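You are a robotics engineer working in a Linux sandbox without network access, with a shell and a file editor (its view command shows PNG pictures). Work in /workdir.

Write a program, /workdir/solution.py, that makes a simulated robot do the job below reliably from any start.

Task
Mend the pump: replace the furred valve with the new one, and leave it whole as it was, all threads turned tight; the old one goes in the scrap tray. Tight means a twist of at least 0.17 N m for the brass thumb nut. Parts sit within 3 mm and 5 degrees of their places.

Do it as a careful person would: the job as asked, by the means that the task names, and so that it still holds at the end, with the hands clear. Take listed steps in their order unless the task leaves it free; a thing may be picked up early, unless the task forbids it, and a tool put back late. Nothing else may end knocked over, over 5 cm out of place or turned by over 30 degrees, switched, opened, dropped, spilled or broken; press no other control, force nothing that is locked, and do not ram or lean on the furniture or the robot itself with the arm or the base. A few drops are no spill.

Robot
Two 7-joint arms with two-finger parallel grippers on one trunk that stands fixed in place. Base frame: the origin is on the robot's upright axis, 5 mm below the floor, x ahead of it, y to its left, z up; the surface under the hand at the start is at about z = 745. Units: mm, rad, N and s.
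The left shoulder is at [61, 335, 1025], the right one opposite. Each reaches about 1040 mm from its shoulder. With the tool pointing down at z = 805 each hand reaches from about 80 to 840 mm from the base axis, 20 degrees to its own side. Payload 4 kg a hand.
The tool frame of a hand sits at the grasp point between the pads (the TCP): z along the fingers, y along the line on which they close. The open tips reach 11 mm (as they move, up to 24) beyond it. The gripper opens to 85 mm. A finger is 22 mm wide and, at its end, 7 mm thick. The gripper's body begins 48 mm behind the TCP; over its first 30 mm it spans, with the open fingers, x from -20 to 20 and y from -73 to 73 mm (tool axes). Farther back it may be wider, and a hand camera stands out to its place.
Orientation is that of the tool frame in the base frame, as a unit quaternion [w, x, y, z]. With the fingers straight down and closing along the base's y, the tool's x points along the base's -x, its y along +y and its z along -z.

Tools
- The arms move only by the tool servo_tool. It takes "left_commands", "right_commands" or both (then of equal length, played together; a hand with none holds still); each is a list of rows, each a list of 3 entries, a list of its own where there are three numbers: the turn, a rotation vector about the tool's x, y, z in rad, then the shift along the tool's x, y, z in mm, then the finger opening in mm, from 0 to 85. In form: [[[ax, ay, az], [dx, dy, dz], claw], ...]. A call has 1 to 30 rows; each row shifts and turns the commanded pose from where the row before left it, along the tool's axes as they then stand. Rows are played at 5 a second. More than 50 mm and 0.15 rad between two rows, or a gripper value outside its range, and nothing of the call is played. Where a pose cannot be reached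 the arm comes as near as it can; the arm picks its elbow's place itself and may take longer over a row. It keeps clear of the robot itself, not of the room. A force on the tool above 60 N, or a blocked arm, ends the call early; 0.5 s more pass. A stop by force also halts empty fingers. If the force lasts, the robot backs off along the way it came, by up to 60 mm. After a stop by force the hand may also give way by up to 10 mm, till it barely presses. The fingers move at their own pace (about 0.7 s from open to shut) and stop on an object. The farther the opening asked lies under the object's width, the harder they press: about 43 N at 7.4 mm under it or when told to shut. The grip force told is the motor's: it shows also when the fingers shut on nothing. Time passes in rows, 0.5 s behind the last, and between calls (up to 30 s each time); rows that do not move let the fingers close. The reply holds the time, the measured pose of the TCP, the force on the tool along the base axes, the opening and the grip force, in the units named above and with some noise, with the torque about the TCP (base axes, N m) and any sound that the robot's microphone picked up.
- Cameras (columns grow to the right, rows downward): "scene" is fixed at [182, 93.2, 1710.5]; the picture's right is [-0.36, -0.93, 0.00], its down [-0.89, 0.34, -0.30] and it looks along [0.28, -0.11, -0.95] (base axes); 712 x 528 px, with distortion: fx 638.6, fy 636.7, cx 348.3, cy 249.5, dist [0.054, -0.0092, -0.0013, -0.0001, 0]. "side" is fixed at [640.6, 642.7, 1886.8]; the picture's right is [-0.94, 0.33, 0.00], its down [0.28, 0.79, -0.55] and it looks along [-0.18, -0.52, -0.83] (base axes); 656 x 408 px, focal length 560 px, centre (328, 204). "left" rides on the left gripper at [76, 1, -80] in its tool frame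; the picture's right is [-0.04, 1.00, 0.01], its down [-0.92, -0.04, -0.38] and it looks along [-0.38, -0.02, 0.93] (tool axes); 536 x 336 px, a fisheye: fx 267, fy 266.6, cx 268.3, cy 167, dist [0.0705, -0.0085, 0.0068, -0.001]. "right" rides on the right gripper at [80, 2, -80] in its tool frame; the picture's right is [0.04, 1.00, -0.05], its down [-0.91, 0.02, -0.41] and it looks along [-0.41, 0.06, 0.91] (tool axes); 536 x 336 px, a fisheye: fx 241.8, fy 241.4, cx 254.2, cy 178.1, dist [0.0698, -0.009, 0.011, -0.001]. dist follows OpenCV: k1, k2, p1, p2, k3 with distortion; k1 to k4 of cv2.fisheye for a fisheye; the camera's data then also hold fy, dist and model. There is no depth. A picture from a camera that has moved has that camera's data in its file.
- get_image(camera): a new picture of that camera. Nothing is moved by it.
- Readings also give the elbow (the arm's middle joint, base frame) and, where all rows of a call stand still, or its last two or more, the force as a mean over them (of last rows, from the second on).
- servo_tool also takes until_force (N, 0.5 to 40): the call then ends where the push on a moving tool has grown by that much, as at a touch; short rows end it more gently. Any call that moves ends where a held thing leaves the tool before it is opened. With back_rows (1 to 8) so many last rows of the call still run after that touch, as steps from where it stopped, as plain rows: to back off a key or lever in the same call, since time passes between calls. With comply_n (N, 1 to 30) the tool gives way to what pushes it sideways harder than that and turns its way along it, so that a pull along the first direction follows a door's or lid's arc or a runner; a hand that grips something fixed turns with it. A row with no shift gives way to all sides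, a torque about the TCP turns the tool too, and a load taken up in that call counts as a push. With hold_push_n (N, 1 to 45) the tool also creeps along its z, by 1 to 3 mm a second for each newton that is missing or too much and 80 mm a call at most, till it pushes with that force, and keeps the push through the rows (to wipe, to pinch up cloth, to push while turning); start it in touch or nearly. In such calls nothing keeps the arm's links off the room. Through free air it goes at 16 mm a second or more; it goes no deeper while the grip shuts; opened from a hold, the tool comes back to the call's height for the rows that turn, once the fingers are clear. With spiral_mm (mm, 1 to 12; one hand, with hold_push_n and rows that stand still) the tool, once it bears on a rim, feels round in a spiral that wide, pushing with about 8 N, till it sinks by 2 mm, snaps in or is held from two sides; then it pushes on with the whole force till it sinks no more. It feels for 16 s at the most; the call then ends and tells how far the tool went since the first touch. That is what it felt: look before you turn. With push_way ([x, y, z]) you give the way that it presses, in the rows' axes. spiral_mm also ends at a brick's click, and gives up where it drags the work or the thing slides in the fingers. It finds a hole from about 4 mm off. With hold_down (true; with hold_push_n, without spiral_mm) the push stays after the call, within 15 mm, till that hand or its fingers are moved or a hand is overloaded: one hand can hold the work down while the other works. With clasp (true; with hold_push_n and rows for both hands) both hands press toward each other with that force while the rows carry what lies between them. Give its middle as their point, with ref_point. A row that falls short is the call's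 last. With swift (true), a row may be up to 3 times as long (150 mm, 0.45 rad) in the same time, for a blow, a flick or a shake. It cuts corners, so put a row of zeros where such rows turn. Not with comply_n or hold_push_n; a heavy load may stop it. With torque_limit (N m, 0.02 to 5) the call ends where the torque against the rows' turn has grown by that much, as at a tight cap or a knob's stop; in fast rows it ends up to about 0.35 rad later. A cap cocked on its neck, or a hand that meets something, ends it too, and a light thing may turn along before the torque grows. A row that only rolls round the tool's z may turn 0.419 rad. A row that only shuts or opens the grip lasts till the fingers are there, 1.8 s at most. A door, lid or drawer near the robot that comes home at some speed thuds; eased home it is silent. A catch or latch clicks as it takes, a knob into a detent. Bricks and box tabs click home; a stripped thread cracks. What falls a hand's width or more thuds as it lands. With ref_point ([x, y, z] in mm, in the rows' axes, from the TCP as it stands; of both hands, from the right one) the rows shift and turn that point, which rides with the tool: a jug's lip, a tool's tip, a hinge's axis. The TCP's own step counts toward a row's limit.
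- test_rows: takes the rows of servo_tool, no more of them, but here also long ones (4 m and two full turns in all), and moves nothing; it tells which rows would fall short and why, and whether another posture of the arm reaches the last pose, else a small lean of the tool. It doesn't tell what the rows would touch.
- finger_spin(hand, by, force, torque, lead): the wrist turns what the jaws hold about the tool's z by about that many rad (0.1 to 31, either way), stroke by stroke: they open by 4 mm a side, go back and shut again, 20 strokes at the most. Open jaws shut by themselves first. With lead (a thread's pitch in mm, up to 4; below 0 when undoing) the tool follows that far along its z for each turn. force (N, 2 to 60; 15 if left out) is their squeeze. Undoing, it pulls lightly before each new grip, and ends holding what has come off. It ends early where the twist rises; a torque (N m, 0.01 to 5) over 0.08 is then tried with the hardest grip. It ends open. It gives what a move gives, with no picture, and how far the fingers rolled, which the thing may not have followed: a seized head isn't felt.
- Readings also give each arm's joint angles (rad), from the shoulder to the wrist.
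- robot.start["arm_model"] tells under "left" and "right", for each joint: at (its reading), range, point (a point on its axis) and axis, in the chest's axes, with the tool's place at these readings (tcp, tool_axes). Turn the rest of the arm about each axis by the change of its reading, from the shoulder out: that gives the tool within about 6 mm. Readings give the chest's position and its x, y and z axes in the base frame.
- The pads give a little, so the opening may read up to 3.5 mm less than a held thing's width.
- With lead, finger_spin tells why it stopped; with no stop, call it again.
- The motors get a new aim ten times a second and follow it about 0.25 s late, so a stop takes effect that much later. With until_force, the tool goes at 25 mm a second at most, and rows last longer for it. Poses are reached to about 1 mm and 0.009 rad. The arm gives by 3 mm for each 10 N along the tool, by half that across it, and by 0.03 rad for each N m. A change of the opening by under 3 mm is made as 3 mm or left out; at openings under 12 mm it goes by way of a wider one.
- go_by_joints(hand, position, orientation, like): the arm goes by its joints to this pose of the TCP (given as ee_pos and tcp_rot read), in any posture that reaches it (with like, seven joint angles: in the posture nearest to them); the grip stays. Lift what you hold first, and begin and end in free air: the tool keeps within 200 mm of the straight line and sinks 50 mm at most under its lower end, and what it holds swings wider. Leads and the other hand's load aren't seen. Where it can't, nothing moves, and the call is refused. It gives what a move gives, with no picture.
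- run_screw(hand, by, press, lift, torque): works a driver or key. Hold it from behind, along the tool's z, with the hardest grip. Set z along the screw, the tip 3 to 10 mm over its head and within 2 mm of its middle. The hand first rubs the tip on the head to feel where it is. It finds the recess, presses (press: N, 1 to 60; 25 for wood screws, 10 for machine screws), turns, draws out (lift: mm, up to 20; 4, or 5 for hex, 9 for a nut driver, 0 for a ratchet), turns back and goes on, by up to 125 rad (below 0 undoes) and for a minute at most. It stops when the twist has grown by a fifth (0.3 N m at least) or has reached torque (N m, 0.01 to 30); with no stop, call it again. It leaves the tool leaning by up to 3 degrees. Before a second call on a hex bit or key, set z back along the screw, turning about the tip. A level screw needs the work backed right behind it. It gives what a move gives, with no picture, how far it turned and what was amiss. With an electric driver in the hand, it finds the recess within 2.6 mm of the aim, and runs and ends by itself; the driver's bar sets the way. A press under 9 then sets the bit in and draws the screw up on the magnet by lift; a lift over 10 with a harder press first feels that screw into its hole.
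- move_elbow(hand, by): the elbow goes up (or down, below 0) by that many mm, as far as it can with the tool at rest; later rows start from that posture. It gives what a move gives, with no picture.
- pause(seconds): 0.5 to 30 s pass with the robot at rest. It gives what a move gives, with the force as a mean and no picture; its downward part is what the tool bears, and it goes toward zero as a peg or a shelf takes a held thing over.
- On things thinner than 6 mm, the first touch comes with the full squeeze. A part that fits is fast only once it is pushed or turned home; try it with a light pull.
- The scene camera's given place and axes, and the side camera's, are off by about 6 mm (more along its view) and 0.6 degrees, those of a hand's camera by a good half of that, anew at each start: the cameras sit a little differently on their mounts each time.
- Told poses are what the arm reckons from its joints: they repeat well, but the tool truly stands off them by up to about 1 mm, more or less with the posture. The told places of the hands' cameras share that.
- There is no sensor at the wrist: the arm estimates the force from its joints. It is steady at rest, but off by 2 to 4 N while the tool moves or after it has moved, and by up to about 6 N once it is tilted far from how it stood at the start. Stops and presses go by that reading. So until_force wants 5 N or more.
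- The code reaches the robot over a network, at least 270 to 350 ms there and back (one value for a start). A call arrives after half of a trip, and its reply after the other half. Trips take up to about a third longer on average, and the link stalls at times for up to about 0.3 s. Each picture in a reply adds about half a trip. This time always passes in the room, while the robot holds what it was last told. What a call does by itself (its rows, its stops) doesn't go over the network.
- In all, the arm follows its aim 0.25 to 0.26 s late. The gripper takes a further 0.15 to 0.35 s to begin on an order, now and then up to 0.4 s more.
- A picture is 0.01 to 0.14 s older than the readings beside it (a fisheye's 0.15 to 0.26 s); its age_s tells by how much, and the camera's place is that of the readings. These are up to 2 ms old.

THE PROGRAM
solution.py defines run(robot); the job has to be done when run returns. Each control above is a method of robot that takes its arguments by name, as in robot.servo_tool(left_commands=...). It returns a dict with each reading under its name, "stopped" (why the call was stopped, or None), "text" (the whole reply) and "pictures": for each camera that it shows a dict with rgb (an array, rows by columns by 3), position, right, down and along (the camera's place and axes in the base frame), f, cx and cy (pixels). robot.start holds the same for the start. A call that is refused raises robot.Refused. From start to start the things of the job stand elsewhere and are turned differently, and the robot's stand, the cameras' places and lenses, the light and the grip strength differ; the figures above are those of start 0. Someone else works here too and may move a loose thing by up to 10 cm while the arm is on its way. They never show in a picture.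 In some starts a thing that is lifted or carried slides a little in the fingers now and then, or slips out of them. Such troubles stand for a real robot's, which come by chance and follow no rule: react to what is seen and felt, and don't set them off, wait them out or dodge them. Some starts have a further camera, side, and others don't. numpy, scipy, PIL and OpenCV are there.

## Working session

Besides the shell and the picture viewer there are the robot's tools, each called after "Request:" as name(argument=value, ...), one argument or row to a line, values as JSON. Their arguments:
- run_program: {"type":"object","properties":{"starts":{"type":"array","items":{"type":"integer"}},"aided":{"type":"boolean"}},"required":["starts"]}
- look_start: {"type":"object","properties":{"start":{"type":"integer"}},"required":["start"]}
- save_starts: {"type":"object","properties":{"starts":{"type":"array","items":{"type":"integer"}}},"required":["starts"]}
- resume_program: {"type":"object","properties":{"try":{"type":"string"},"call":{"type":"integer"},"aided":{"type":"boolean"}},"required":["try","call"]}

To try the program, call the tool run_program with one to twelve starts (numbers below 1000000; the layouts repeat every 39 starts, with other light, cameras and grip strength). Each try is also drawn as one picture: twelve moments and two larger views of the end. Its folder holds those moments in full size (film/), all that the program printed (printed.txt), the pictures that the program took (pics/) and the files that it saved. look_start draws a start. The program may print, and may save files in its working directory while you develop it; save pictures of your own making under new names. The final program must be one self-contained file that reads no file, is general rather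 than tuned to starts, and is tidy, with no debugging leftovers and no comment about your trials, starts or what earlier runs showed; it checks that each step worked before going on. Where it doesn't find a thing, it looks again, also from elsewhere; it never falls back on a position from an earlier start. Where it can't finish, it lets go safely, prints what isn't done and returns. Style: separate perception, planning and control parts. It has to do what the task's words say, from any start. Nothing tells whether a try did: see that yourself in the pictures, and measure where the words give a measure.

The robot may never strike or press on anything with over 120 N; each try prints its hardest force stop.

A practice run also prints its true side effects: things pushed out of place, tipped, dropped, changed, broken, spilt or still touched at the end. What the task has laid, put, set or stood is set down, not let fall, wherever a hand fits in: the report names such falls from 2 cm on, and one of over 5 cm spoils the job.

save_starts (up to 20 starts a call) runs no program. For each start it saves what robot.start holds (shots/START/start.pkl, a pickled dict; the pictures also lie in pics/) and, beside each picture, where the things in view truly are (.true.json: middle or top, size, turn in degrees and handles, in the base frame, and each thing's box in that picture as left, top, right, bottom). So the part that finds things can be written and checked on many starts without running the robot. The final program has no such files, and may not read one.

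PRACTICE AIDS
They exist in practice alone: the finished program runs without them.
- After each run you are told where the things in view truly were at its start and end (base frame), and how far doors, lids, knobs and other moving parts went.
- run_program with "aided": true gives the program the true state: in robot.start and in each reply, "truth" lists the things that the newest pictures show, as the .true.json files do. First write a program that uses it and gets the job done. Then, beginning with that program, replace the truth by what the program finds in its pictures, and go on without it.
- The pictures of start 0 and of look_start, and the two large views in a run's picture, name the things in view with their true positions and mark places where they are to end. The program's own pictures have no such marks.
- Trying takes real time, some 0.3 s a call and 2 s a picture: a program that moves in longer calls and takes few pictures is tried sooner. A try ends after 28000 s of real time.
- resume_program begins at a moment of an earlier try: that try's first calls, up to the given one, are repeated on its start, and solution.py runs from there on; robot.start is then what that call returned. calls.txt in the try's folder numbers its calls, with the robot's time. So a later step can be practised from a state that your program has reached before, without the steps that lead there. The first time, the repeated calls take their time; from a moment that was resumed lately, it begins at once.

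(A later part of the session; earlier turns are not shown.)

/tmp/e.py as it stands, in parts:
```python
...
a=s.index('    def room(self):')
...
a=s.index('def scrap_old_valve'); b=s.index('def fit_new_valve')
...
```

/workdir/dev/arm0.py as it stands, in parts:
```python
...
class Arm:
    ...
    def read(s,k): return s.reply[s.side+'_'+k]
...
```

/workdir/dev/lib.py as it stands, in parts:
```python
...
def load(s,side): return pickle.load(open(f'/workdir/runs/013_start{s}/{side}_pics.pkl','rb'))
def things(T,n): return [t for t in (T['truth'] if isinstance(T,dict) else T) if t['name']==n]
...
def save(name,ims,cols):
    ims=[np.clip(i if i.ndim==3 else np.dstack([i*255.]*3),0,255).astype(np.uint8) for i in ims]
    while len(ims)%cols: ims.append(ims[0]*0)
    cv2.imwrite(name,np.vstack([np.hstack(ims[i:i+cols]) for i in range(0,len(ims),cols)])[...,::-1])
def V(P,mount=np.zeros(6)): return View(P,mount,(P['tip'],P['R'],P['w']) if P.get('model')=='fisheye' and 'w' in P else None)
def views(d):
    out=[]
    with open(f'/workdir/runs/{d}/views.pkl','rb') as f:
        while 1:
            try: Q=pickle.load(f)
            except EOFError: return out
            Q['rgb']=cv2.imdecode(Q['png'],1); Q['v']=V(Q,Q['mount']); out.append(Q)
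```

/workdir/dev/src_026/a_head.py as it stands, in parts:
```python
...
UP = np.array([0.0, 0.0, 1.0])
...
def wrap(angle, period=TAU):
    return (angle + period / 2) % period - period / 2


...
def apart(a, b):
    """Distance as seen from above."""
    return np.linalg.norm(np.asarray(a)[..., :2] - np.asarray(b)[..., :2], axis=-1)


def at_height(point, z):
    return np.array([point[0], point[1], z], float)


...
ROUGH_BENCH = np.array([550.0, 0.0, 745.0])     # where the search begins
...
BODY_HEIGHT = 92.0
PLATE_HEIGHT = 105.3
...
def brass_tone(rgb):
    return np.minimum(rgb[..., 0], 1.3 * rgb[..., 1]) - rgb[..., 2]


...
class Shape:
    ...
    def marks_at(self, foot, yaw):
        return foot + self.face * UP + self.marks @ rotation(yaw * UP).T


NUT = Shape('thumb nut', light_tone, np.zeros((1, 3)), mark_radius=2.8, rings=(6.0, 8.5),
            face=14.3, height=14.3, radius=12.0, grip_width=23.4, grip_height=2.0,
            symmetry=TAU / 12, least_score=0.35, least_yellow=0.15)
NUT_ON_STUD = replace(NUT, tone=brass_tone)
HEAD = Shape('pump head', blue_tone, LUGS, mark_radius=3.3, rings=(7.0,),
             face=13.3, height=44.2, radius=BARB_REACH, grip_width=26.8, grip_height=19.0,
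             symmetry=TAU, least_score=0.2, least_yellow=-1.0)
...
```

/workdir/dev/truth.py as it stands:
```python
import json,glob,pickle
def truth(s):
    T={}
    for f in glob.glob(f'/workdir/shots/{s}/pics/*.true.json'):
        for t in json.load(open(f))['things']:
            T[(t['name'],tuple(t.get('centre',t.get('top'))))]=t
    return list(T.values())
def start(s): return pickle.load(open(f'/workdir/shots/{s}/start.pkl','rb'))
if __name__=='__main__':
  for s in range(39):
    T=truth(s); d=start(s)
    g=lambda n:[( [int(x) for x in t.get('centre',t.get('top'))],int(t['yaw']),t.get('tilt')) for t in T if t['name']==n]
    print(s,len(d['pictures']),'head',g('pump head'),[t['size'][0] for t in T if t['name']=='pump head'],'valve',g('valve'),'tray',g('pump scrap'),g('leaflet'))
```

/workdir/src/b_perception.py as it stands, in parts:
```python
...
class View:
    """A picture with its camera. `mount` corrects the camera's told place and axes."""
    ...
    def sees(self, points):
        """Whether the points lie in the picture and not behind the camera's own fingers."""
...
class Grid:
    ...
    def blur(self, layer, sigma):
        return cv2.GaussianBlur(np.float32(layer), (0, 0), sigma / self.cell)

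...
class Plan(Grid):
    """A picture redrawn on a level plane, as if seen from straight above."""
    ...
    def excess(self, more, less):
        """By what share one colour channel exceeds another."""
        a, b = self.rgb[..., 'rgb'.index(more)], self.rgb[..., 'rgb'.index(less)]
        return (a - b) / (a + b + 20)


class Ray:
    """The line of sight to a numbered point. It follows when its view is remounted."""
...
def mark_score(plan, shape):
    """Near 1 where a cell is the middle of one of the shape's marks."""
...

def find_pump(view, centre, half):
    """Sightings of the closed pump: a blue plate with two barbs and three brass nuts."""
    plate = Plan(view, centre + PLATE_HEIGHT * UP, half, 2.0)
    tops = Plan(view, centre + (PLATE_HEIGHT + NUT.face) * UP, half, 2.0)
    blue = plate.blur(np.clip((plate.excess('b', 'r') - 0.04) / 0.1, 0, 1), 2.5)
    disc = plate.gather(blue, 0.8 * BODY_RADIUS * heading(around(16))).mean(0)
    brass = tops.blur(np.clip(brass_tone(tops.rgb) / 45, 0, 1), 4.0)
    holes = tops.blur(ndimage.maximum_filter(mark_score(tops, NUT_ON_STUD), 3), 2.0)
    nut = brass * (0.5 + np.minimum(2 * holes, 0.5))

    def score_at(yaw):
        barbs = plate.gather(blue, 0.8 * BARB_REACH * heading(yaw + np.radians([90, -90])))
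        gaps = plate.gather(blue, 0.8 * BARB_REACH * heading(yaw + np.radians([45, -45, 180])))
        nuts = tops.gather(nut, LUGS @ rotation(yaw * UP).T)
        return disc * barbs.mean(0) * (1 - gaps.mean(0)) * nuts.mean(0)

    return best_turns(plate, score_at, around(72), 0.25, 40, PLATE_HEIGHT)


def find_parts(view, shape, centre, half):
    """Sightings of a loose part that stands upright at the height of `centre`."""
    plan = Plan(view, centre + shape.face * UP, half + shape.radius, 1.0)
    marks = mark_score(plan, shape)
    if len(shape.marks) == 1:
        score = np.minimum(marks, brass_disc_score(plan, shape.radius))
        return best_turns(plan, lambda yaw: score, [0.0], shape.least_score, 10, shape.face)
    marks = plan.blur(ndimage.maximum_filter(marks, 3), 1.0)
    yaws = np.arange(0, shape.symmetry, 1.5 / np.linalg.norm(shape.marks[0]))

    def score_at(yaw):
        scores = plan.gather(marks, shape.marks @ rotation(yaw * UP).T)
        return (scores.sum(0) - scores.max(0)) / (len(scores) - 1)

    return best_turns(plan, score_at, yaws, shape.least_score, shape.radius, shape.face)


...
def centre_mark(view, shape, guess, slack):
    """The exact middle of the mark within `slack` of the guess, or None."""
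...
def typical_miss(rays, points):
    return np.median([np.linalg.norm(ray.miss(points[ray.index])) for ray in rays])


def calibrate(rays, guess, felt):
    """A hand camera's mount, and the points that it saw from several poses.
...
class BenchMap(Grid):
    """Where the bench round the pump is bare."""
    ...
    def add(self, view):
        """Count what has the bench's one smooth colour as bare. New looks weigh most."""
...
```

View /workdir/runs/031_start7825/film.png

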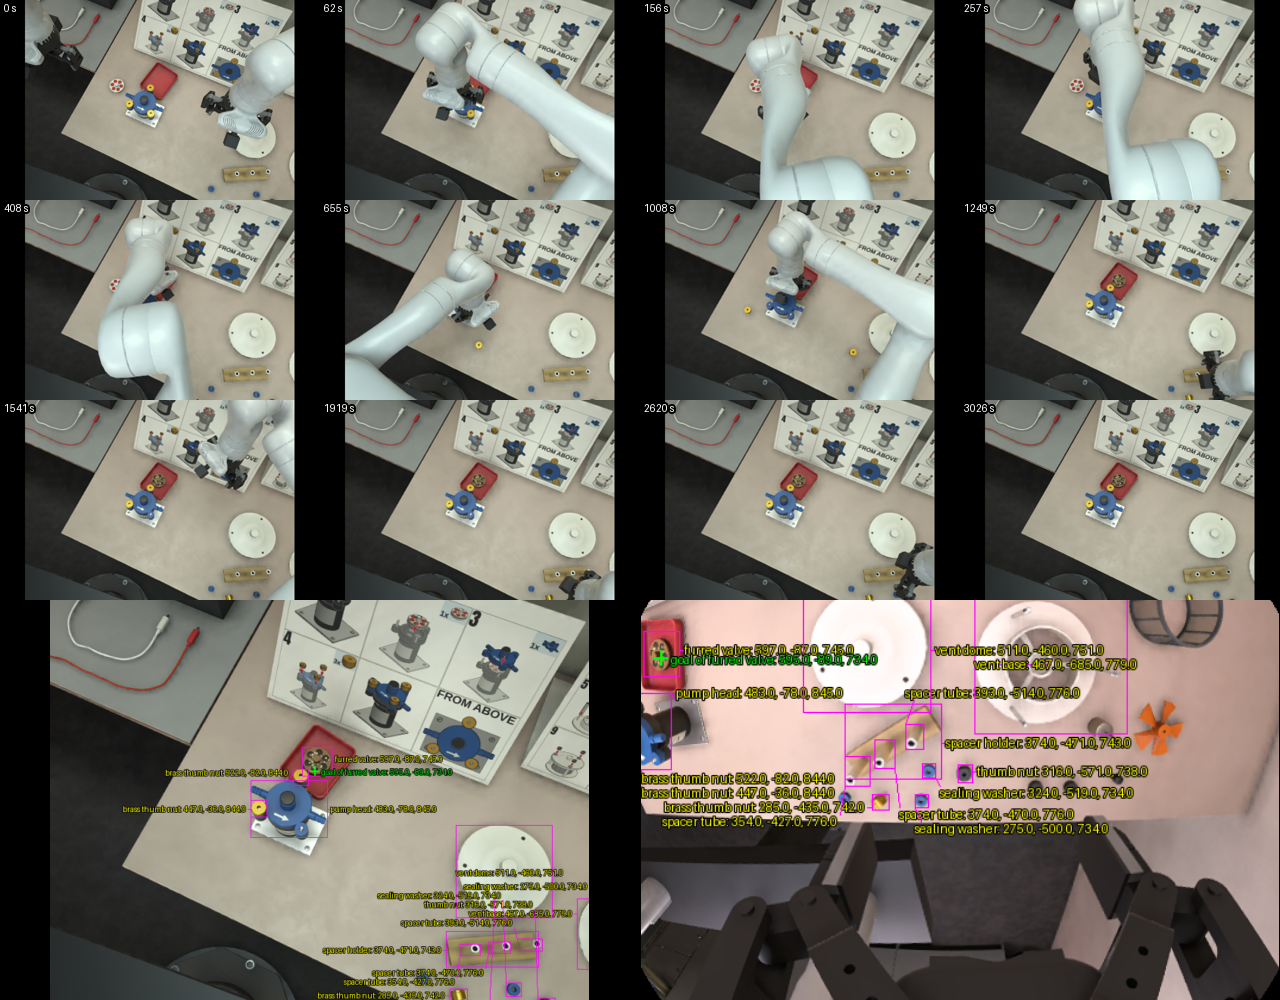

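```bash
cd /workdir/dev && cat > t1.py <<'E'
from lib import *
Q=views('031_start7825')
print(len(Q),[q['tag'] for q in Q[:10]])
pose=find_pump(V(Q[0]),np.array([470,-75,745.]),130)[0]; print(pose)
true=np.array([[523.,-82.3,850.9],[448.4,-36.2,851.7],[440.9,-112.7,850.7]])
for base in (1,9,65):
  tops=HEAD.marks_at(pose.foot + (BODY_HEIGHT + NUT.face) * UP, pose.yaw)
  if base==65: tops+= [2,0,0]
  mount=np.zeros(6); rays=[]; ims=[]
  for q in Q[base:base+7]:
    view=V(q,mount); s=''
    for i in range(3):
        ims.append(Plan(view,tops[i],25,0.4).rgb)
        if not view.sees(tops[i]): s+=' unseen'; continue
        p=centre_mark(view,NUT_ON_STUD,tops[i],14)
        s+=' none' if p is None else ' %s'%(p-tops[i])[:2]
        if p is not None: rays.append(Ray(view,i,p))
    if rays: mount,tops=calibrate(rays,tops,{})
    print(q['tag'],s,'| mount',mount*[1,1,1,57,57,57],(tops-true).ravel().round(0))
  if base==1: save('/workdir/dev/a.png',[ims[j*3+i] for i in range(3) for j in range(7)],7)
  print(typical_miss(rays,tops))
print([q['mount']*[1,1,1,57,57,57] for q in Q[80:100:5]])
E
python3 t1.py
```

```text
534 ['sight_pump', 'survey', 'survey', 'survey', 'survey', 'survey', 'survey', 'survey', 'sight_pump', 'survey']
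Pose(foot=array([460., -75., 745.]), yaw=6.195919036865234, tilt=0.0, score=0.7750459313392639)
survey  [-5.02 -0.96] [ 1.9  -3.77] [1.26 2.78] | mount [ 0.03  0.02 -0.03 -0.    0.   -0.  ] [-18.   2.  11. -13.  -2.  13. -13.   5.  14.]
survey  [ 4.23 11.88] [ 7.38 10.83] none | mount [-1.78  2.69  0.73 -0.19 -0.06 -0.  ] [  1.   0. -10.  -0.   1. -11.  -9.   3.  15.]
survey  [0.53 0.22] [ 0.68 -0.15] none | mount [-1.38  3.31  1.61 -0.1  -0.2   0.01] [  1.   0. -10.  -0.   1. -11.  -9.   3.  15.]
survey  [-0.01 -1.13] [-0.54 -1.06] none | mount [-2.19  4.6   2.33 -0.11 -0.01  0.  ] [-0.  0. -7.  0. -0. -7. -8.  3. 16.]
survey  [ 0.8  -0.31] [ 0.46 -0.15] none | mount [-2.02  4.48  1.96 -0.22 -0.03 -0.19] [-0.  0. -7.  0. -0. -7. -7.  3. 16.]
survey  [-0.73 -0.08] [-0.58 -0.15] none | mount [-2.76  4.24  1.35 -0.23  0.13 -0.3 ] [ 0.  0. -7. -0. -0. -7. -7.  3. 16.]
survey  unseen [-0.05  0.29] [ 3.36 -8.49] | mount [-2.76  4.48  1.08 -0.21  0.12 -0.23] [ 0.  0. -7. -0. -0. -7.  0.  0. -7.]
0.14815827275583926
survey  [-5.1  -0.76] [ 1.93 -3.48] [1.19 2.93] | mount [ 0.02  0.02 -0.03 -0.    0.   -0.  ] [-18.   2.  11. -13.  -2.  13. -13.   5.  14.]
survey  [ 4.19 11.62] [ 7.2 10.4] none | mount [-1.7   2.79  0.79 -0.2  -0.05 -0.01] [  0.   1. -10.  -1.   1. -10.  -9.   3.  15.]
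survey  [0.61 0.27] [0.97 0.01] none | mount [-1.05  3.53  1.73 -0.1  -0.26  0.01] [  1.   0. -10.   0.   1. -10.  -9.   3.  15.]
survey  [-0.08 -1.29] [-0.34 -1.19] none | mount [-1.9   4.93  2.47 -0.12 -0.07  0.02] [-1.  0. -6.  0. -0. -6. -7.  3. 16.]
survey  [ 0.76 -0.39] [ 0.49 -0.13] none | mount [-1.76  4.71  2.26 -0.22 -0.09 -0.16] [-0.  0. -6.  0. -0. -6. -7.  3. 16.]
survey  [-0.68 -0.25] [-0.34 -0.46] none | mount [-2.44  4.68  1.97 -0.18  0.07 -0.3 ] [-0.  0. -7.  0. -0. -7. -7.  3. 16.]
survey  unseen [0.   0.13] [ 3.51 -8.15] | mount [-2.42  4.83  1.74 -0.19  0.06 -0.27] [-0.  0. -6.  0. -0. -6.  0.  0. -6.]
0.18457483838404629
survey  [-6.23 -1.01] [ 0.56 -3.9 ] [-0.06  2.62] | mount [ 0.03  0.06 -0.02 -0.    0.   -0.  ] [-17.   2.  11. -12.  -2.  12. -12.   5.  14.]
survey  [ 3.6  11.38] [ 6.77 10.48] [ 7.36 13.71] | mount [-1.48  2.78  0.42 -0.14 -0.02  0.01] [  1.   1. -10.  -0.   1. -10.  -1.   1.  -9.]
survey  [0.7 0.1] [ 0.95 -0.14] [1.26 0.03] | mount [-0.83  4.21  2.08  0.03 -0.26  0.01] [ 1.  0. -9.  0.  0. -9.  0.  0. -9.]
survey  [-0.18 -1.09] [-0.65 -1.18] [ 0.2  -0.87] | mount [-1.83  5.34  2.6   0.03 -0.02  0.04] [-0.  0. -6.  1. -0. -6.  0.  1. -6.]
survey  [ 0.24 -1.03] [-0.16 -0.65] [-0.04 -0.76] | mount [-1.67  4.92  2.15  0.   -0.12 -0.11] [-0.  0. -7.  0. -0. -7.  0.  0. -7.]
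survey  [-0.43  0.15] [-0.47 -0.08] [-0.6   0.18] | mount [-2.28  4.41  1.85 -0.08  0.01 -0.17] [ 0.  0. -8.  0. -0. -8.  0. -0. -8.]
survey  unseen [-0.45  0.13] [-0.37  0.14] | mount [-2.4   4.26  1.7  -0.09  0.03 -0.03] [ 0.  0. -8. -0.  0. -8. -0. -0. -8.]
0.19660594675339554
[array([-2.33,  7.92, -5.05, -0.09,  0.04, -0.03]), array([-2.33,  7.92, -5.05, -0.09,  0.04, -0.03]), array([-2.33,  7.92, -5.05, -0.09,  0.04, -0.03]), array([-2.33,  7.92, -5.05, -0.09,  0.04, -0.03])]
```

```bash
cd /workdir && sed -n 1,40p runs/031_start7820/log.txt | sed 's/  */ /g;s/ q \[[^]]*\]//' | cut -c1-130; grep -n "sight_pump \|measure_pump" runs/031_start7820/log.txt | grep -v PIC | cut -c1-160; echo; grep -n "^ *[0-9]* *[0-9.]* *[<>!]" runs/031_start7817/log.txt | grep -B12 -A6 "no free" | sed 's/  */ /g' | cut -c1-170 | head -40
```

```text
 0 0.0 > attempt free_hand measure_pump
 0 0.0 > sight_pump
 1 5.5 . l 13 [ 431.1 578.9 1039.8] y56 l0.3 F [-0.5 0.9 0.2] T -0.15 w 85.1 g 0.0
 2 7.5 . l 2 [ 430.3 580. 1039.6] y56 l0.3 F [-0.8 1.1 0.5] T -0.17 w 85.1 g 0.0
 3 10.7 . r 7 [643.1 -10.5 996.6] y-0 l0.2 F [-1.7 -0.9 1.3] T -0.01 w 85.1 g 0.1
 4 12.6 . r 2 [642.5 -10. 994.9] y0 l0.1 F [-1.2 -1.8 2.3] T 0.0 w 85.1 g 0.1
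 5 12.6 PIC 0 sight_pump []
 6 18.0 . r 18 [ 429.2 -580.6 1040.3] y-57 l0.1 F [ 0.4 -0.7 -0.1] T 0.0 w 85.1 g 0.0
 9 24.2 . r 18 [643.2 -9.6 994.4] y0 l0.1 F [-0.7 -1.2 -0.2] T -0.01 w 85.1 g 0.1
 10 24.2 PIC 1 sight_pump []
 11 30.1 . r 18 [ 430.6 -578.9 1040.2] y-56 l0.1 F [-0.6 -0.4 -0.4] T 0.04 w 85.1 g 0.1
 12 33.9 . l 14 [ 451. 119.3 1038.2] y0 l0.4 F [-1.8 2.2 1.4] T 0.02 w 85.1 g 0.0
 13 35.1 . l 2 [ 451. 119.8 1038.3] y0 l0.2 F [-1.7 2.1 1.4] T 0.02 w 85.1 g 0.0
 14 35.1 PIC 2 wide_views []
 15 38.0 . l 5 [ 600.3 119.8 1038.8] y1 l0.2 F [-2.6 2.3 0.3] T 0.04 w 85.1 g 0.1
 16 38.0 PIC 3 wide_views []
 17 42.8 . l 15 [ 429.7 580.1 1041.1] y57 l0.2 F [-1.1 0.9 -0.1] T 0.06 w 85.1 g 0.1
 18 48.1 . r 18 [639.1 -4.6 995.7] y0 l0.2 F [-0.5 -1.3 -1.8] T 0.08 w 85.1 g 0.1
 19 50.1 . r 2 [639.1 -4.6 995.5] y0 l0.2 F [-0.5 -1.4 -1.7] T 0.08 w 85.1 g 0.1
 20 50.1 PIC 4 sight_pump []
 21 53.2 . r 7 [ 450.3 -120.2 1040.5] y0 l0.3 F [ 0.9 -0.5 -0.6] T -0.08 w 85.1 g 0.1
 22 53.2 PIC 5 wide_views []
 23 56.3 . r 5 [ 600.6 -120. 1038.9] y-1 l0.1 F [-1.5 -1.4 -1.2] T 0.12 w 85.1 g 0.0
 24 56.3 PIC 6 wide_views []
 25 58.9 . r 4 [640.5 -5.2 995.5] y-0 l0.1 F [-0.8 -2.1 -1.1] T -0.07 w 85.1 g 0.1
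 26 58.9 PIC 7 sight_pump []
 26 58.9 ! sight_pump Trouble('no pump is in sight')
 26 58.9 > sight_pump
 27 62.4 . r 1 [643.6 -9.5 994.5] y-0 l0.2 F [-1.1 -0.9 -0.1] T -0.02 w 85.1 g 0.2
 28 62.4 PIC 8 sight_pump []
 29 67.5 . r 18 [ 429.6 -580.3 1040. ] y-57 l0.2 F [-0.2 -0.9 -0.5] T -0.04 w 85.1 g 0.1
 32 73.9 . r 18 [642.6 -9.5 993.7] y0 l0.3 F [-0.9 -1.4 -0.2] T 0.09 w 85.1 g 0.2
 33 73.9 PIC 9 sight_pump []
 34 77.0 . r 7 [ 449.8 -120.3 1040. ] y0 l0.0 F [-0.6 -0.8 -1.5] T 0.15 w 85.1 g 0.0
 35 77.0 PIC 10 wide_views []
 36 79.7 . r 5 [ 599.9 -120.4 1039.2] y-1 l0.4 F [-0.9 -1.1 0. ] T 0.03 w 85.1 g 0.1
 37 79.7 PIC 11 wide_views []
 38 82.4 . r 4 [642.3 -6.7 994.9] y-0 l0.0 F [-0.7 -1.9 -0.5] T 0.08 w 85.1 g 0.1
 39 82.4 PIC 12 sight_pump []
 40 88.3 . r 18 [ 430.7 -579.6 1039.7] y-56 l0.2 F [-1.4 0.1 -0.2] T 0.12 w 85.1 g 0.1
1:   0    0.0  > attempt free_hand measure_pump
27:  26   58.9   ! sight_pump Trouble('no pump is in sight')
48:  47  104.7   ! sight_pump Trouble('no pump is in sight')
61:  60  129.2   < sight_pump Pose([662.  -2. 745.] yaw 35.0 tilt 0.0 s0.26)

259: 139 458.4 > set_down [ 490.4 -260. 745.7]
261: 140 462.2 > approach [ 490.4 -260. 758.7]
263: 141 464.1 < approach False
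264: 141 464.1 > feel 747.65 5
265: 141 464.1 > approach [ 490.4 -260. 736.7] 1.50 5.00 16.00
267: 142 467.0 < approach True
268: 142 467.0 < feel 0.45
270: 143 468.5 < set_down True
271: 143 468.5 > retrieve thumb nut
272: 143 468.5 < attempt True
273: 143 468.5 > attempt free_hand remove_head
274: 143 468.5 > choose_spot pump head
277: 145 472.7 ! choose_spot Trouble('there is no free place on the bench')
278: 145 472.7 > choose_spot pump head
281: 147 474.6 > extract pump head 92.00
282: 147 474.6 > take_hold pump head -1.86
284: 148 479.4 > approach [570.4 -0. 853.9]
286: 149 481.7 < approach False
288: 150 483.4 > approach [570.4 -0. 879.9] 20
```

```bash
cd /workdir/dev && cat > t2.py <<'E'
from lib import *
Q=views('031_start7820'); q=Q[0]; view=V(q)
centre=np.array([662,-2,745.]); half=80
plate = Plan(view, centre + PLATE_HEIGHT * UP, half, 2.0)
tops = Plan(view, centre + (PLATE_HEIGHT + NUT.face) * UP, half, 2.0)
blue = plate.blur(np.clip((plate.excess('b', 'r') - 0.04) / 0.1, 0, 1), 2.5)
brass = tops.blur(np.clip(brass_tone(tops.rgb) / 45, 0, 1), 4.0)
holes = tops.blur(ndimage.maximum_filter(mark_score(tops, NUT_ON_STUD), 3), 2.0)
up=lambda a: cv2.resize(np.float32(a),(336,336),interpolation=cv2.INTER_NEAREST)
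g=lambda a: np.dstack([up(a)*255]*3)
save('a.png',[np.hstack([q['rgb'],up(plate.rgb),g(blue),g(brass),g(holes)])],1)
print(plate.rgb[40-12,40],plate.rgb[40,40+12],plate.rgb[5,5])
E
python3 t2.py
```

```text
[182.64 172.06 186.65] [160.48 162.9  198.22] [255.27 220.94 176.87]
```

View /workdir/dev/a.png

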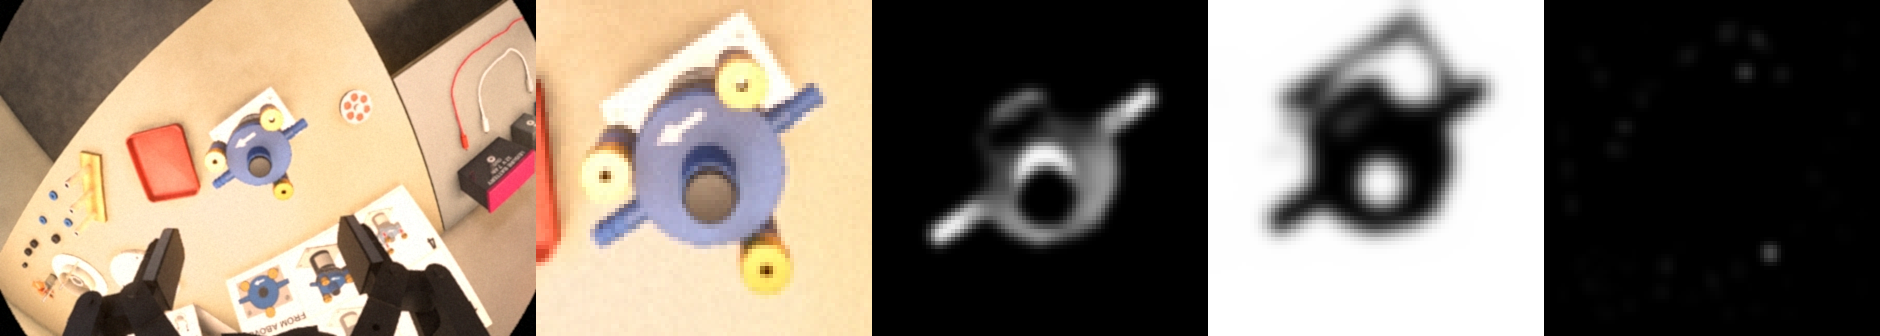

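```bash
cd /workdir/dev && cat > t3.py <<'E'
from lib import *
import os
def first(d,n=90):
    out=[]
    with open(f'/workdir/runs/{d}/views.pkl','rb') as f:
        while 1:
            try: Q=pickle.load(f)
            except EOFError: return out
            if Q['tag'] in('survey','sight_pump','wide_views') or not out[-1]['pump'] or out[-1]['tag']=='survey': out.append(Q)
            else: return out
D={}
for d in sorted(glob.glob('/workdir/runs/0[23][2561]_start*/views.pkl')):
    d=d.split('/')[-2]
    if d[:3] not in('022','025','026','031'): continue
    Q=first(d); D[d]=Q
pickle.dump(D,open('first.pkl','wb'))
for d,Q in D.items():
    pump=Q[-1]['pump']; s=d[4:].ljust(10)
    for f in dict.fromkeys(q['f'] for q in Q if q['tag']=='survey'):
        qs=[q for q in Q if q['tag']=='survey' and q['f']==f][-7:]
        F=[];B=[];G=[];K=[]
        for q in qs:
            q['rgb']=cv2.imdecode(q['png'],1); v=V(q,q['mount'])
            r=v.rgb[300:334,200:330].reshape(-1,3); F.append(r.mean(0))
            p=Plan(v,pump['foot']+PLATE_HEIGHT*pump['scale']*UP,34,1.); m=p.seen&(abs(apart(p.points,pump['foot'])-29)<4)
            if m.sum()>50: B.append(np.median(p.rgb[m],0))
            G.append(np.median(v.rgb[20:200,100:440].reshape(-1,3),0))
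        F,G=np.mean(F,0),np.median(G,0); B=np.array(B); e=(B[:,2]-B[:,0])/(B[:,2]+B[:,0]+20)
        s+=' | F%-14s %5.2f G%-16s %5.2f B %.2f..%.2f'%(F.round().astype(int),np.log(F[2]/F[0])/2,G.round().astype(int),np.log(G[2]/G[0])/2,e.min(),e.max())
    print(s)
E
python3 t3.py
```

```text
start12    | F[136 128 115]  -0.09 G[205 177 135]    -0.21 B 0.21..0.28 | F[118 115  99]  -0.09 G[196 179 131]    -0.20 B 0.24..0.30
start141   | F[143 138 131]  -0.04 G[254 244 210]    -0.10 B 0.23..0.37 | F[113 107  92]  -0.11 G[216 191 149]    -0.19 B 0.17..0.27
start22    | F[109 101  92]  -0.09 G[178 161 139]    -0.12 B 0.28..0.33 | F[118 110 100]  -0.09 G[184 166 141]    -0.13 B 0.25..0.32
start242   | F[111  94  79]  -0.17 G[197 166 124]    -0.23 B 0.20..0.31 | F[145 135 112]  -0.13 G[206 188 139]    -0.20 B 0.21..0.28
start26    | F[121 111  98]  -0.11 G[193 170 131]    -0.19 B 0.26..0.30 | F[124 112 102]  -0.10 G[176 153 123]    -0.18 B 0.27..0.36
start28    | F[134 129 130]  -0.01 G[209 187 183]    -0.07 B 0.31..0.40 | F[112 104 102]  -0.05 G[188 162 149]    -0.12 B 0.24..0.33
start343   | F[110 112 110]  -0.00 G[179 177 157]    -0.07 B 0.29..0.38 | F[102  99  93]  -0.05 G[168 161 136]    -0.11 B 0.25..0.31
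start444   | F[139 125 114]  -0.10 G[219 184 155]    -0.17 B 0.19..0.24 | F[119 110 102]  -0.08 G[212 182 158]    -0.15 B 0.24..0.33
start545   | F[144 126 107]  -0.15 G[197 162 125]    -0.23 B 0.21..0.28 | F[110  94  86]  -0.12 G[179 143 112]    -0.23 B 0.21..0.29
start6     | F[117 115 106]  -0.05 G[199 192 155]    -0.12 B 0.27..0.39 | F[124 114 104]  -0.09 G[193 174 137]    -0.17 B 0.21..0.31
start646   | F[113 100  99]  -0.06 G[166 140 130]    -0.12 B 0.27..0.38 | F[135 119 101]  -0.14 G[200 168 137]    -0.19 B 0.21..0.30
start747   | F[95 86 75]     -0.12 G[202 168 138]    -0.19 B 0.24..0.34 | F[118 108  90]  -0.14 G[184 157 124]    -0.20 B 0.25..0.33
start1101  | F[124 114 108]  -0.07 G[184 151 140]    -0.14 B 0.24..0.31 | F[101 105  99]  -0.01 G[141 137 117]    -0.09 B 0.29..0.41
start1205  | F[135 126 108]  -0.11 G[187 161 132]    -0.17 B 0.18..0.26 | F[101  95  89]  -0.07 G[169 151 137]    -0.10 B 0.25..0.34
start1309  | F[120 106  97]  -0.11 G[191 162 145]    -0.14 B 0.27..0.37 | F[114 104  94]  -0.10 G[158 142 128]    -0.11 B 0.27..0.37
start1413  | F[98 80 76]     -0.13 G[197 140 127]    -0.22 B 0.17..0.24 | F[132 125 120]  -0.05 G[177 153 139]    -0.12 B 0.24..0.29
start1517  | F[150 135 131]  -0.07 G[222 191 171]    -0.13 B 0.27..0.37 | F[121 117 113]  -0.03 G[195 179 162]    -0.09 B 0.28..0.39
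start1621  | F[121 119 112]  -0.04 G[182 170 152]    -0.09 B 0.28..0.35 | F[93 94 87]     -0.04 G[192 183 156]    -0.10 B 0.26..0.37
start1725  | F[130 131 116]  -0.05 G[190 181 138]    -0.16 B 0.25..0.32 | F[128 121 114]  -0.06 G[200 181 153]    -0.13 B 0.21..0.29
start1829  | F[123 119 107]  -0.07 G[199 186 154]    -0.13 B 0.26..0.33 | F[113 105  94]  -0.09 G[210 188 153]    -0.16 B 0.25..0.32
start1933  | F[125 111 102]  -0.10 G[195 166 140]    -0.17 B 0.24..0.31 | F[118 110  93]  -0.12 G[205 181 139]    -0.19 B 0.25..0.32
start2037  | F[125 118 110]  -0.06 G[242 209 174]    -0.16 B 0.24..0.29 | F[139 124 115]  -0.09 G[219 185 149]    -0.19 B 0.20..0.29
start2141  | F[117 104  90]  -0.13 G[164 135  99]    -0.25 B 0.17..0.25 | F[86 74 66]     -0.13 G[164 134 105]    -0.22 B 0.17..0.23
start2245  | F[137 126 110]  -0.11 G[201 173 139]    -0.18 B 0.23..0.34 | F[89 85 80]     -0.06 G[187 163 134]    -0.17 B 0.26..0.38
start3900  | F[105  95  87]  -0.09 G[170 145 126]    -0.15 B 0.20..0.35 | F[77 70 62]     -0.11 G[169 145 121]    -0.17 B 0.22..0.35
start3901  | F[129 113 108]  -0.09 G[219 175 147]    -0.20 B 0.23..0.31 | F[125 111  95]  -0.14 G[215 176 127]    -0.26 B 0.19..0.25
start3902  | F[73 70 58]     -0.11 G[166 150 110]    -0.21 B 0.24..0.32 | F[113 101  91]  -0.10 G[173 146 121]    -0.18 B 0.21..0.33
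start3903  | F[144 125 116]  -0.11 G[206 169 154]    -0.15 B 0.28..0.33 | F[110 107  98]  -0.06 G[157 148 134]    -0.08 B 0.30..0.36
start3904  | F[130 118 111]  -0.08 G[187 164 137]    -0.16 B 0.23..0.29 | F[130 127 110]  -0.08 G[199 189 148]    -0.15 B 0.24..0.29
start3905  | F[112 105  93]  -0.10 G[179 154 125]    -0.18 B 0.24..0.30 | F[107 116 122]   0.07 G[167 161 154]    -0.04 B 0.34..0.43
start3907  | F[136 133 119]  -0.07 G[226 208 165]    -0.16 B 0.23..0.30 | F[143 136 127]  -0.06 G[207 190 163]    -0.12 B 0.27..0.35
start3910  | F[135 130 113]  -0.09 G[220 197 152]    -0.18 B 0.21..0.26 | F[114 110 108]  -0.03 G[189 175 154]    -0.10 B 0.25..0.31
start3911  | F[46 46 45]     -0.02 G[155 138 129]    -0.09 B 0.34..0.40 | F[136 110  95]  -0.18 G[168 131 108]    -0.22 B 0.21..0.28
start3913  | F[133 129 107]  -0.11 G[217 204 153]    -0.17 B 0.24..0.32 | F[143 130 112]  -0.12 G[251 219 175]    -0.18 B 0.23..0.32
start3914  | F[118 111 101]  -0.08 G[166 149 122]    -0.15 B 0.27..0.34 | F[116 106  98]  -0.08 G[178 153 124]    -0.18 B 0.28..0.33
start3916  | F[123 111  77]  -0.23 G[159 140  92]    -0.27 B 0.17..0.22 | F[95 84 74]     -0.13 G[182 157 113]    -0.24 B 0.22..0.29
start7817  | F[142 134 118]  -0.09 G[240 203 145]    -0.25 B 0.18..0.24 | F[164 153 135]  -0.10 G[246 198 138]    -0.29 B 0.15..0.23
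start7818  | F[83 74 60]     -0.16 G[165 136  97]    -0.27 B 0.19..0.25 | F[111 106  89]  -0.11 G[156 135 102]    -0.21 B 0.19..0.26
start7819  | F[119 105  93]  -0.12 G[193 154 129]    -0.20 B 0.28..0.33 | F[155 137 120]  -0.13 G[208 170 145]    -0.18 B 0.21..0.28
start7820  | F[144 124 104]  -0.16 G[238 193 140]    -0.27 B 0.08..0.15 | F[137 125 113]  -0.10 G[207 174 140]    -0.20 B 0.19..0.27
start7821  | F[128 124 113]  -0.06 G[196 187 143]    -0.16 B 0.26..0.34 | F[112 102  91]  -0.11 G[187 164 121]    -0.22 B 0.25..0.31
start7823  | F[72 62 55]     -0.13 G[208 182 147]    -0.17 B 0.23..0.26 | F[145 128 107]  -0.15 G[233 202 150]    -0.22 B 0.18..0.23
start7825  | F[54 48 47]     -0.07 G[211 175 166]    -0.12 B 0.27..0.34 | F[108 110 101]  -0.03 G[194 186 163]    -0.09 B 0.27..0.33
start7827  | F[118  94  85]  -0.16 G[195 141 120]    -0.24 B 0.19..0.23 | F[125 117  96]  -0.13 G[198 165 119]    -0.25 B 0.19..0.26
start7829  | F[123 125 114]  -0.04 G[167 157 133]    -0.11 B 0.28..0.34 | F[64 66 64]     -0.00 G[179 169 150]    -0.09 B 0.33..0.41
start7830  | F[91 86 76]     -0.09 G[202 183 144]    -0.17 B 0.26..0.31 | F[124 106  93]  -0.14 G[183 155 127]    -0.18 B 0.24..0.33
start7832  | F[114 108  98]  -0.08 G[174 160 131]    -0.14 B 0.25..0.33 | F[108 102  88]  -0.10 G[146 132 104]    -0.17 B 0.27..0.33
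start7833  | F[86 87 84]     -0.01 G[205 194 166]    -0.11 B 0.30..0.36 | F[146 138 122]  -0.09 G[226 204 167]    -0.15 B 0.22..0.31
```

```bash
cd /workdir/dev && cat truth.py | head -30; cat > t4.py <<'E'
from lib import *
import inspect,lib,os
src=open('/workdir/src/b_perception.py').read()
a=src.index('def find_pump'); b=src.index('def find_parts'); src=src[a:b]
def variant(expr):
    g=dict(vars(lib)); exec(src.replace("(plate.excess('b', 'r') - 0.04) / 0.1",expr),g); return g['find_pump']
E="plate.excess('b', 'r')"
vs=[variant(x) for x in (f"({E}-0.04)/0.1", f"({E}-0.02)/0.08", f"({E}-np.clip(np.median({E}[plate.seen])+0.17,0,0.1))/0.07")]
D=pickle.load(open('first.pkl','rb')); R=[]
for d,Q in D.items():
    pump=Q[-1]['pump']; q=[q for q in Q if q['tag']=='sight_pump'][0]; q['rgb']=cv2.imdecode(q['png'],1); v=V(q); r=[]
    for f in vs:
        P=f(v,at_height(pump['foot'],745),130)
        r.append((P[0].score*(1 if apart(P[0].foot,pump['foot'])<30 and abs(wrap(P[0].yaw-pump['yaw']))<.2 else -1)) if P else 0)
    R.append(r)
R=np.array(R); print(np.sort(R,0)[:8].T, R.mean(0))
R=[]
for s in sorted(os.listdir('/workdir/shots'),key=lambda x:int(x) if x.isdigit() else -1):
    if not os.path.exists(f'/workdir/shots/{s}/start.pkl'): continue
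    st=start(int(s)); T=truth(int(s)); h=things(T,'pump head') if isinstance(T,list) else None
    c=np.array((h[0] if h else T['pump head'][0])['centre'])
    r=[]
    for f in vs:
        S_=[p for P in st['pictures'].values() for p in f(View(P),ROUGH_BENCH,450)]
        good=sum(p.score for p in S_ if apart(p.foot,c)<40); bad=max([sum(o.score for o in S_ if apart(o.foot,p.foot)<40) for p in S_ if apart(p.foot,c)>=60],default=0)
        r+= [good,bad]
    R.append(r)
R=np.array(R); print(len(R)); print(np.sort(R[:,::2]-R[:,1::2],0)[:10].T); print(R[:,1::2].max(0))
E
timeout 560 python3 t4.py
```

```text
import json,glob,pickle
def truth(s):
    T={}
    for f in glob.glob(f'/workdir/shots/{s}/pics/*.true.json'):
        for t in json.load(open(f))['things']:
            T[(t['name'],tuple(t.get('centre',t.get('top'))))]=t
    return list(T.values())
def start(s): return pickle.load(open(f'/workdir/shots/{s}/start.pkl','rb'))
if __name__=='__main__':
  for s in range(39):
    T=truth(s); d=start(s)
    g=lambda n:[( [int(x) for x in t.get('centre',t.get('top'))],int(t['yaw']),t.get('tilt')) for t in T if t['name']==n]
    print(s,len(d['pictures']),'head',g('pump head'),[t['size'][0] for t in T if t['name']=='pump head'],'valve',g('valve'),'tray',g('pump scrap'),g('leaflet'))
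[[0.   0.45 0.47 0.47 0.54 0.55 0.65 0.67]
 [0.38 0.48 0.48 0.49 0.55 0.58 0.66 0.7 ]
 [0.44 0.47 0.5  0.51 0.54 0.58 0.66 0.7 ]] [0.75 0.77 0.77]
48
[[0.51 1.31 1.44 1.49 1.52 1.54 1.67 1.89 2.   2.05]
 [0.66 1.51 1.53 1.57 1.58 1.6  1.71 1.96 2.08 2.11]
 [0.58 1.39 1.45 1.48 1.5  1.54 1.65 1.87 1.87 2.01]]
[0.39 0.4  0.39]
```

```bash
cd /workdir/dev && cat > t5.py <<'E'
from lib import *
Q=views(sys.argv[1]); pump=[q for q in Q if q['pump']][0]['pump']
B=BenchMap(pump['foot']); ims=[]
def draw(v):
    p=Plan(v,B.centre,B.HALF,B.cell); im=p.rgb*p.seen[...,None]
    im[(B.room>0)&(B.room<3)]=(255,0,0); im[(B.room>71)&(B.room<74)]=(0,160,0); return im[::-1,::-1]
print([q['tag'] for q in Q[:30]])
S_=[q for q in Q if q['tag']=='survey'][:7]
for q in S_:
    v=V(q,S_[-1]['mount']); B.add(v)
ims.append(draw(v))
for q in [q for q in Q if q['tag']=='choose_spot'][:7]:
    B.add(q['v']); ims.append(draw(q['v']))
save('a.png',ims,4)
E
python3 t5.py 031_start7817
```

```text
['sight_pump', 'survey', 'survey', 'survey', 'survey', 'survey', 'survey', 'survey', 'survey', 'survey', 'survey', 'survey', 'survey', 'survey', 'survey', 'choose_spot', 'choose_spot', 'choose_spot', 'choose_spot', 'choose_spot', 'search', 'search', 'measure', 'measure', 'search', 'search', 'measure', 'measure', 'pick_up', 'check_hold']
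```

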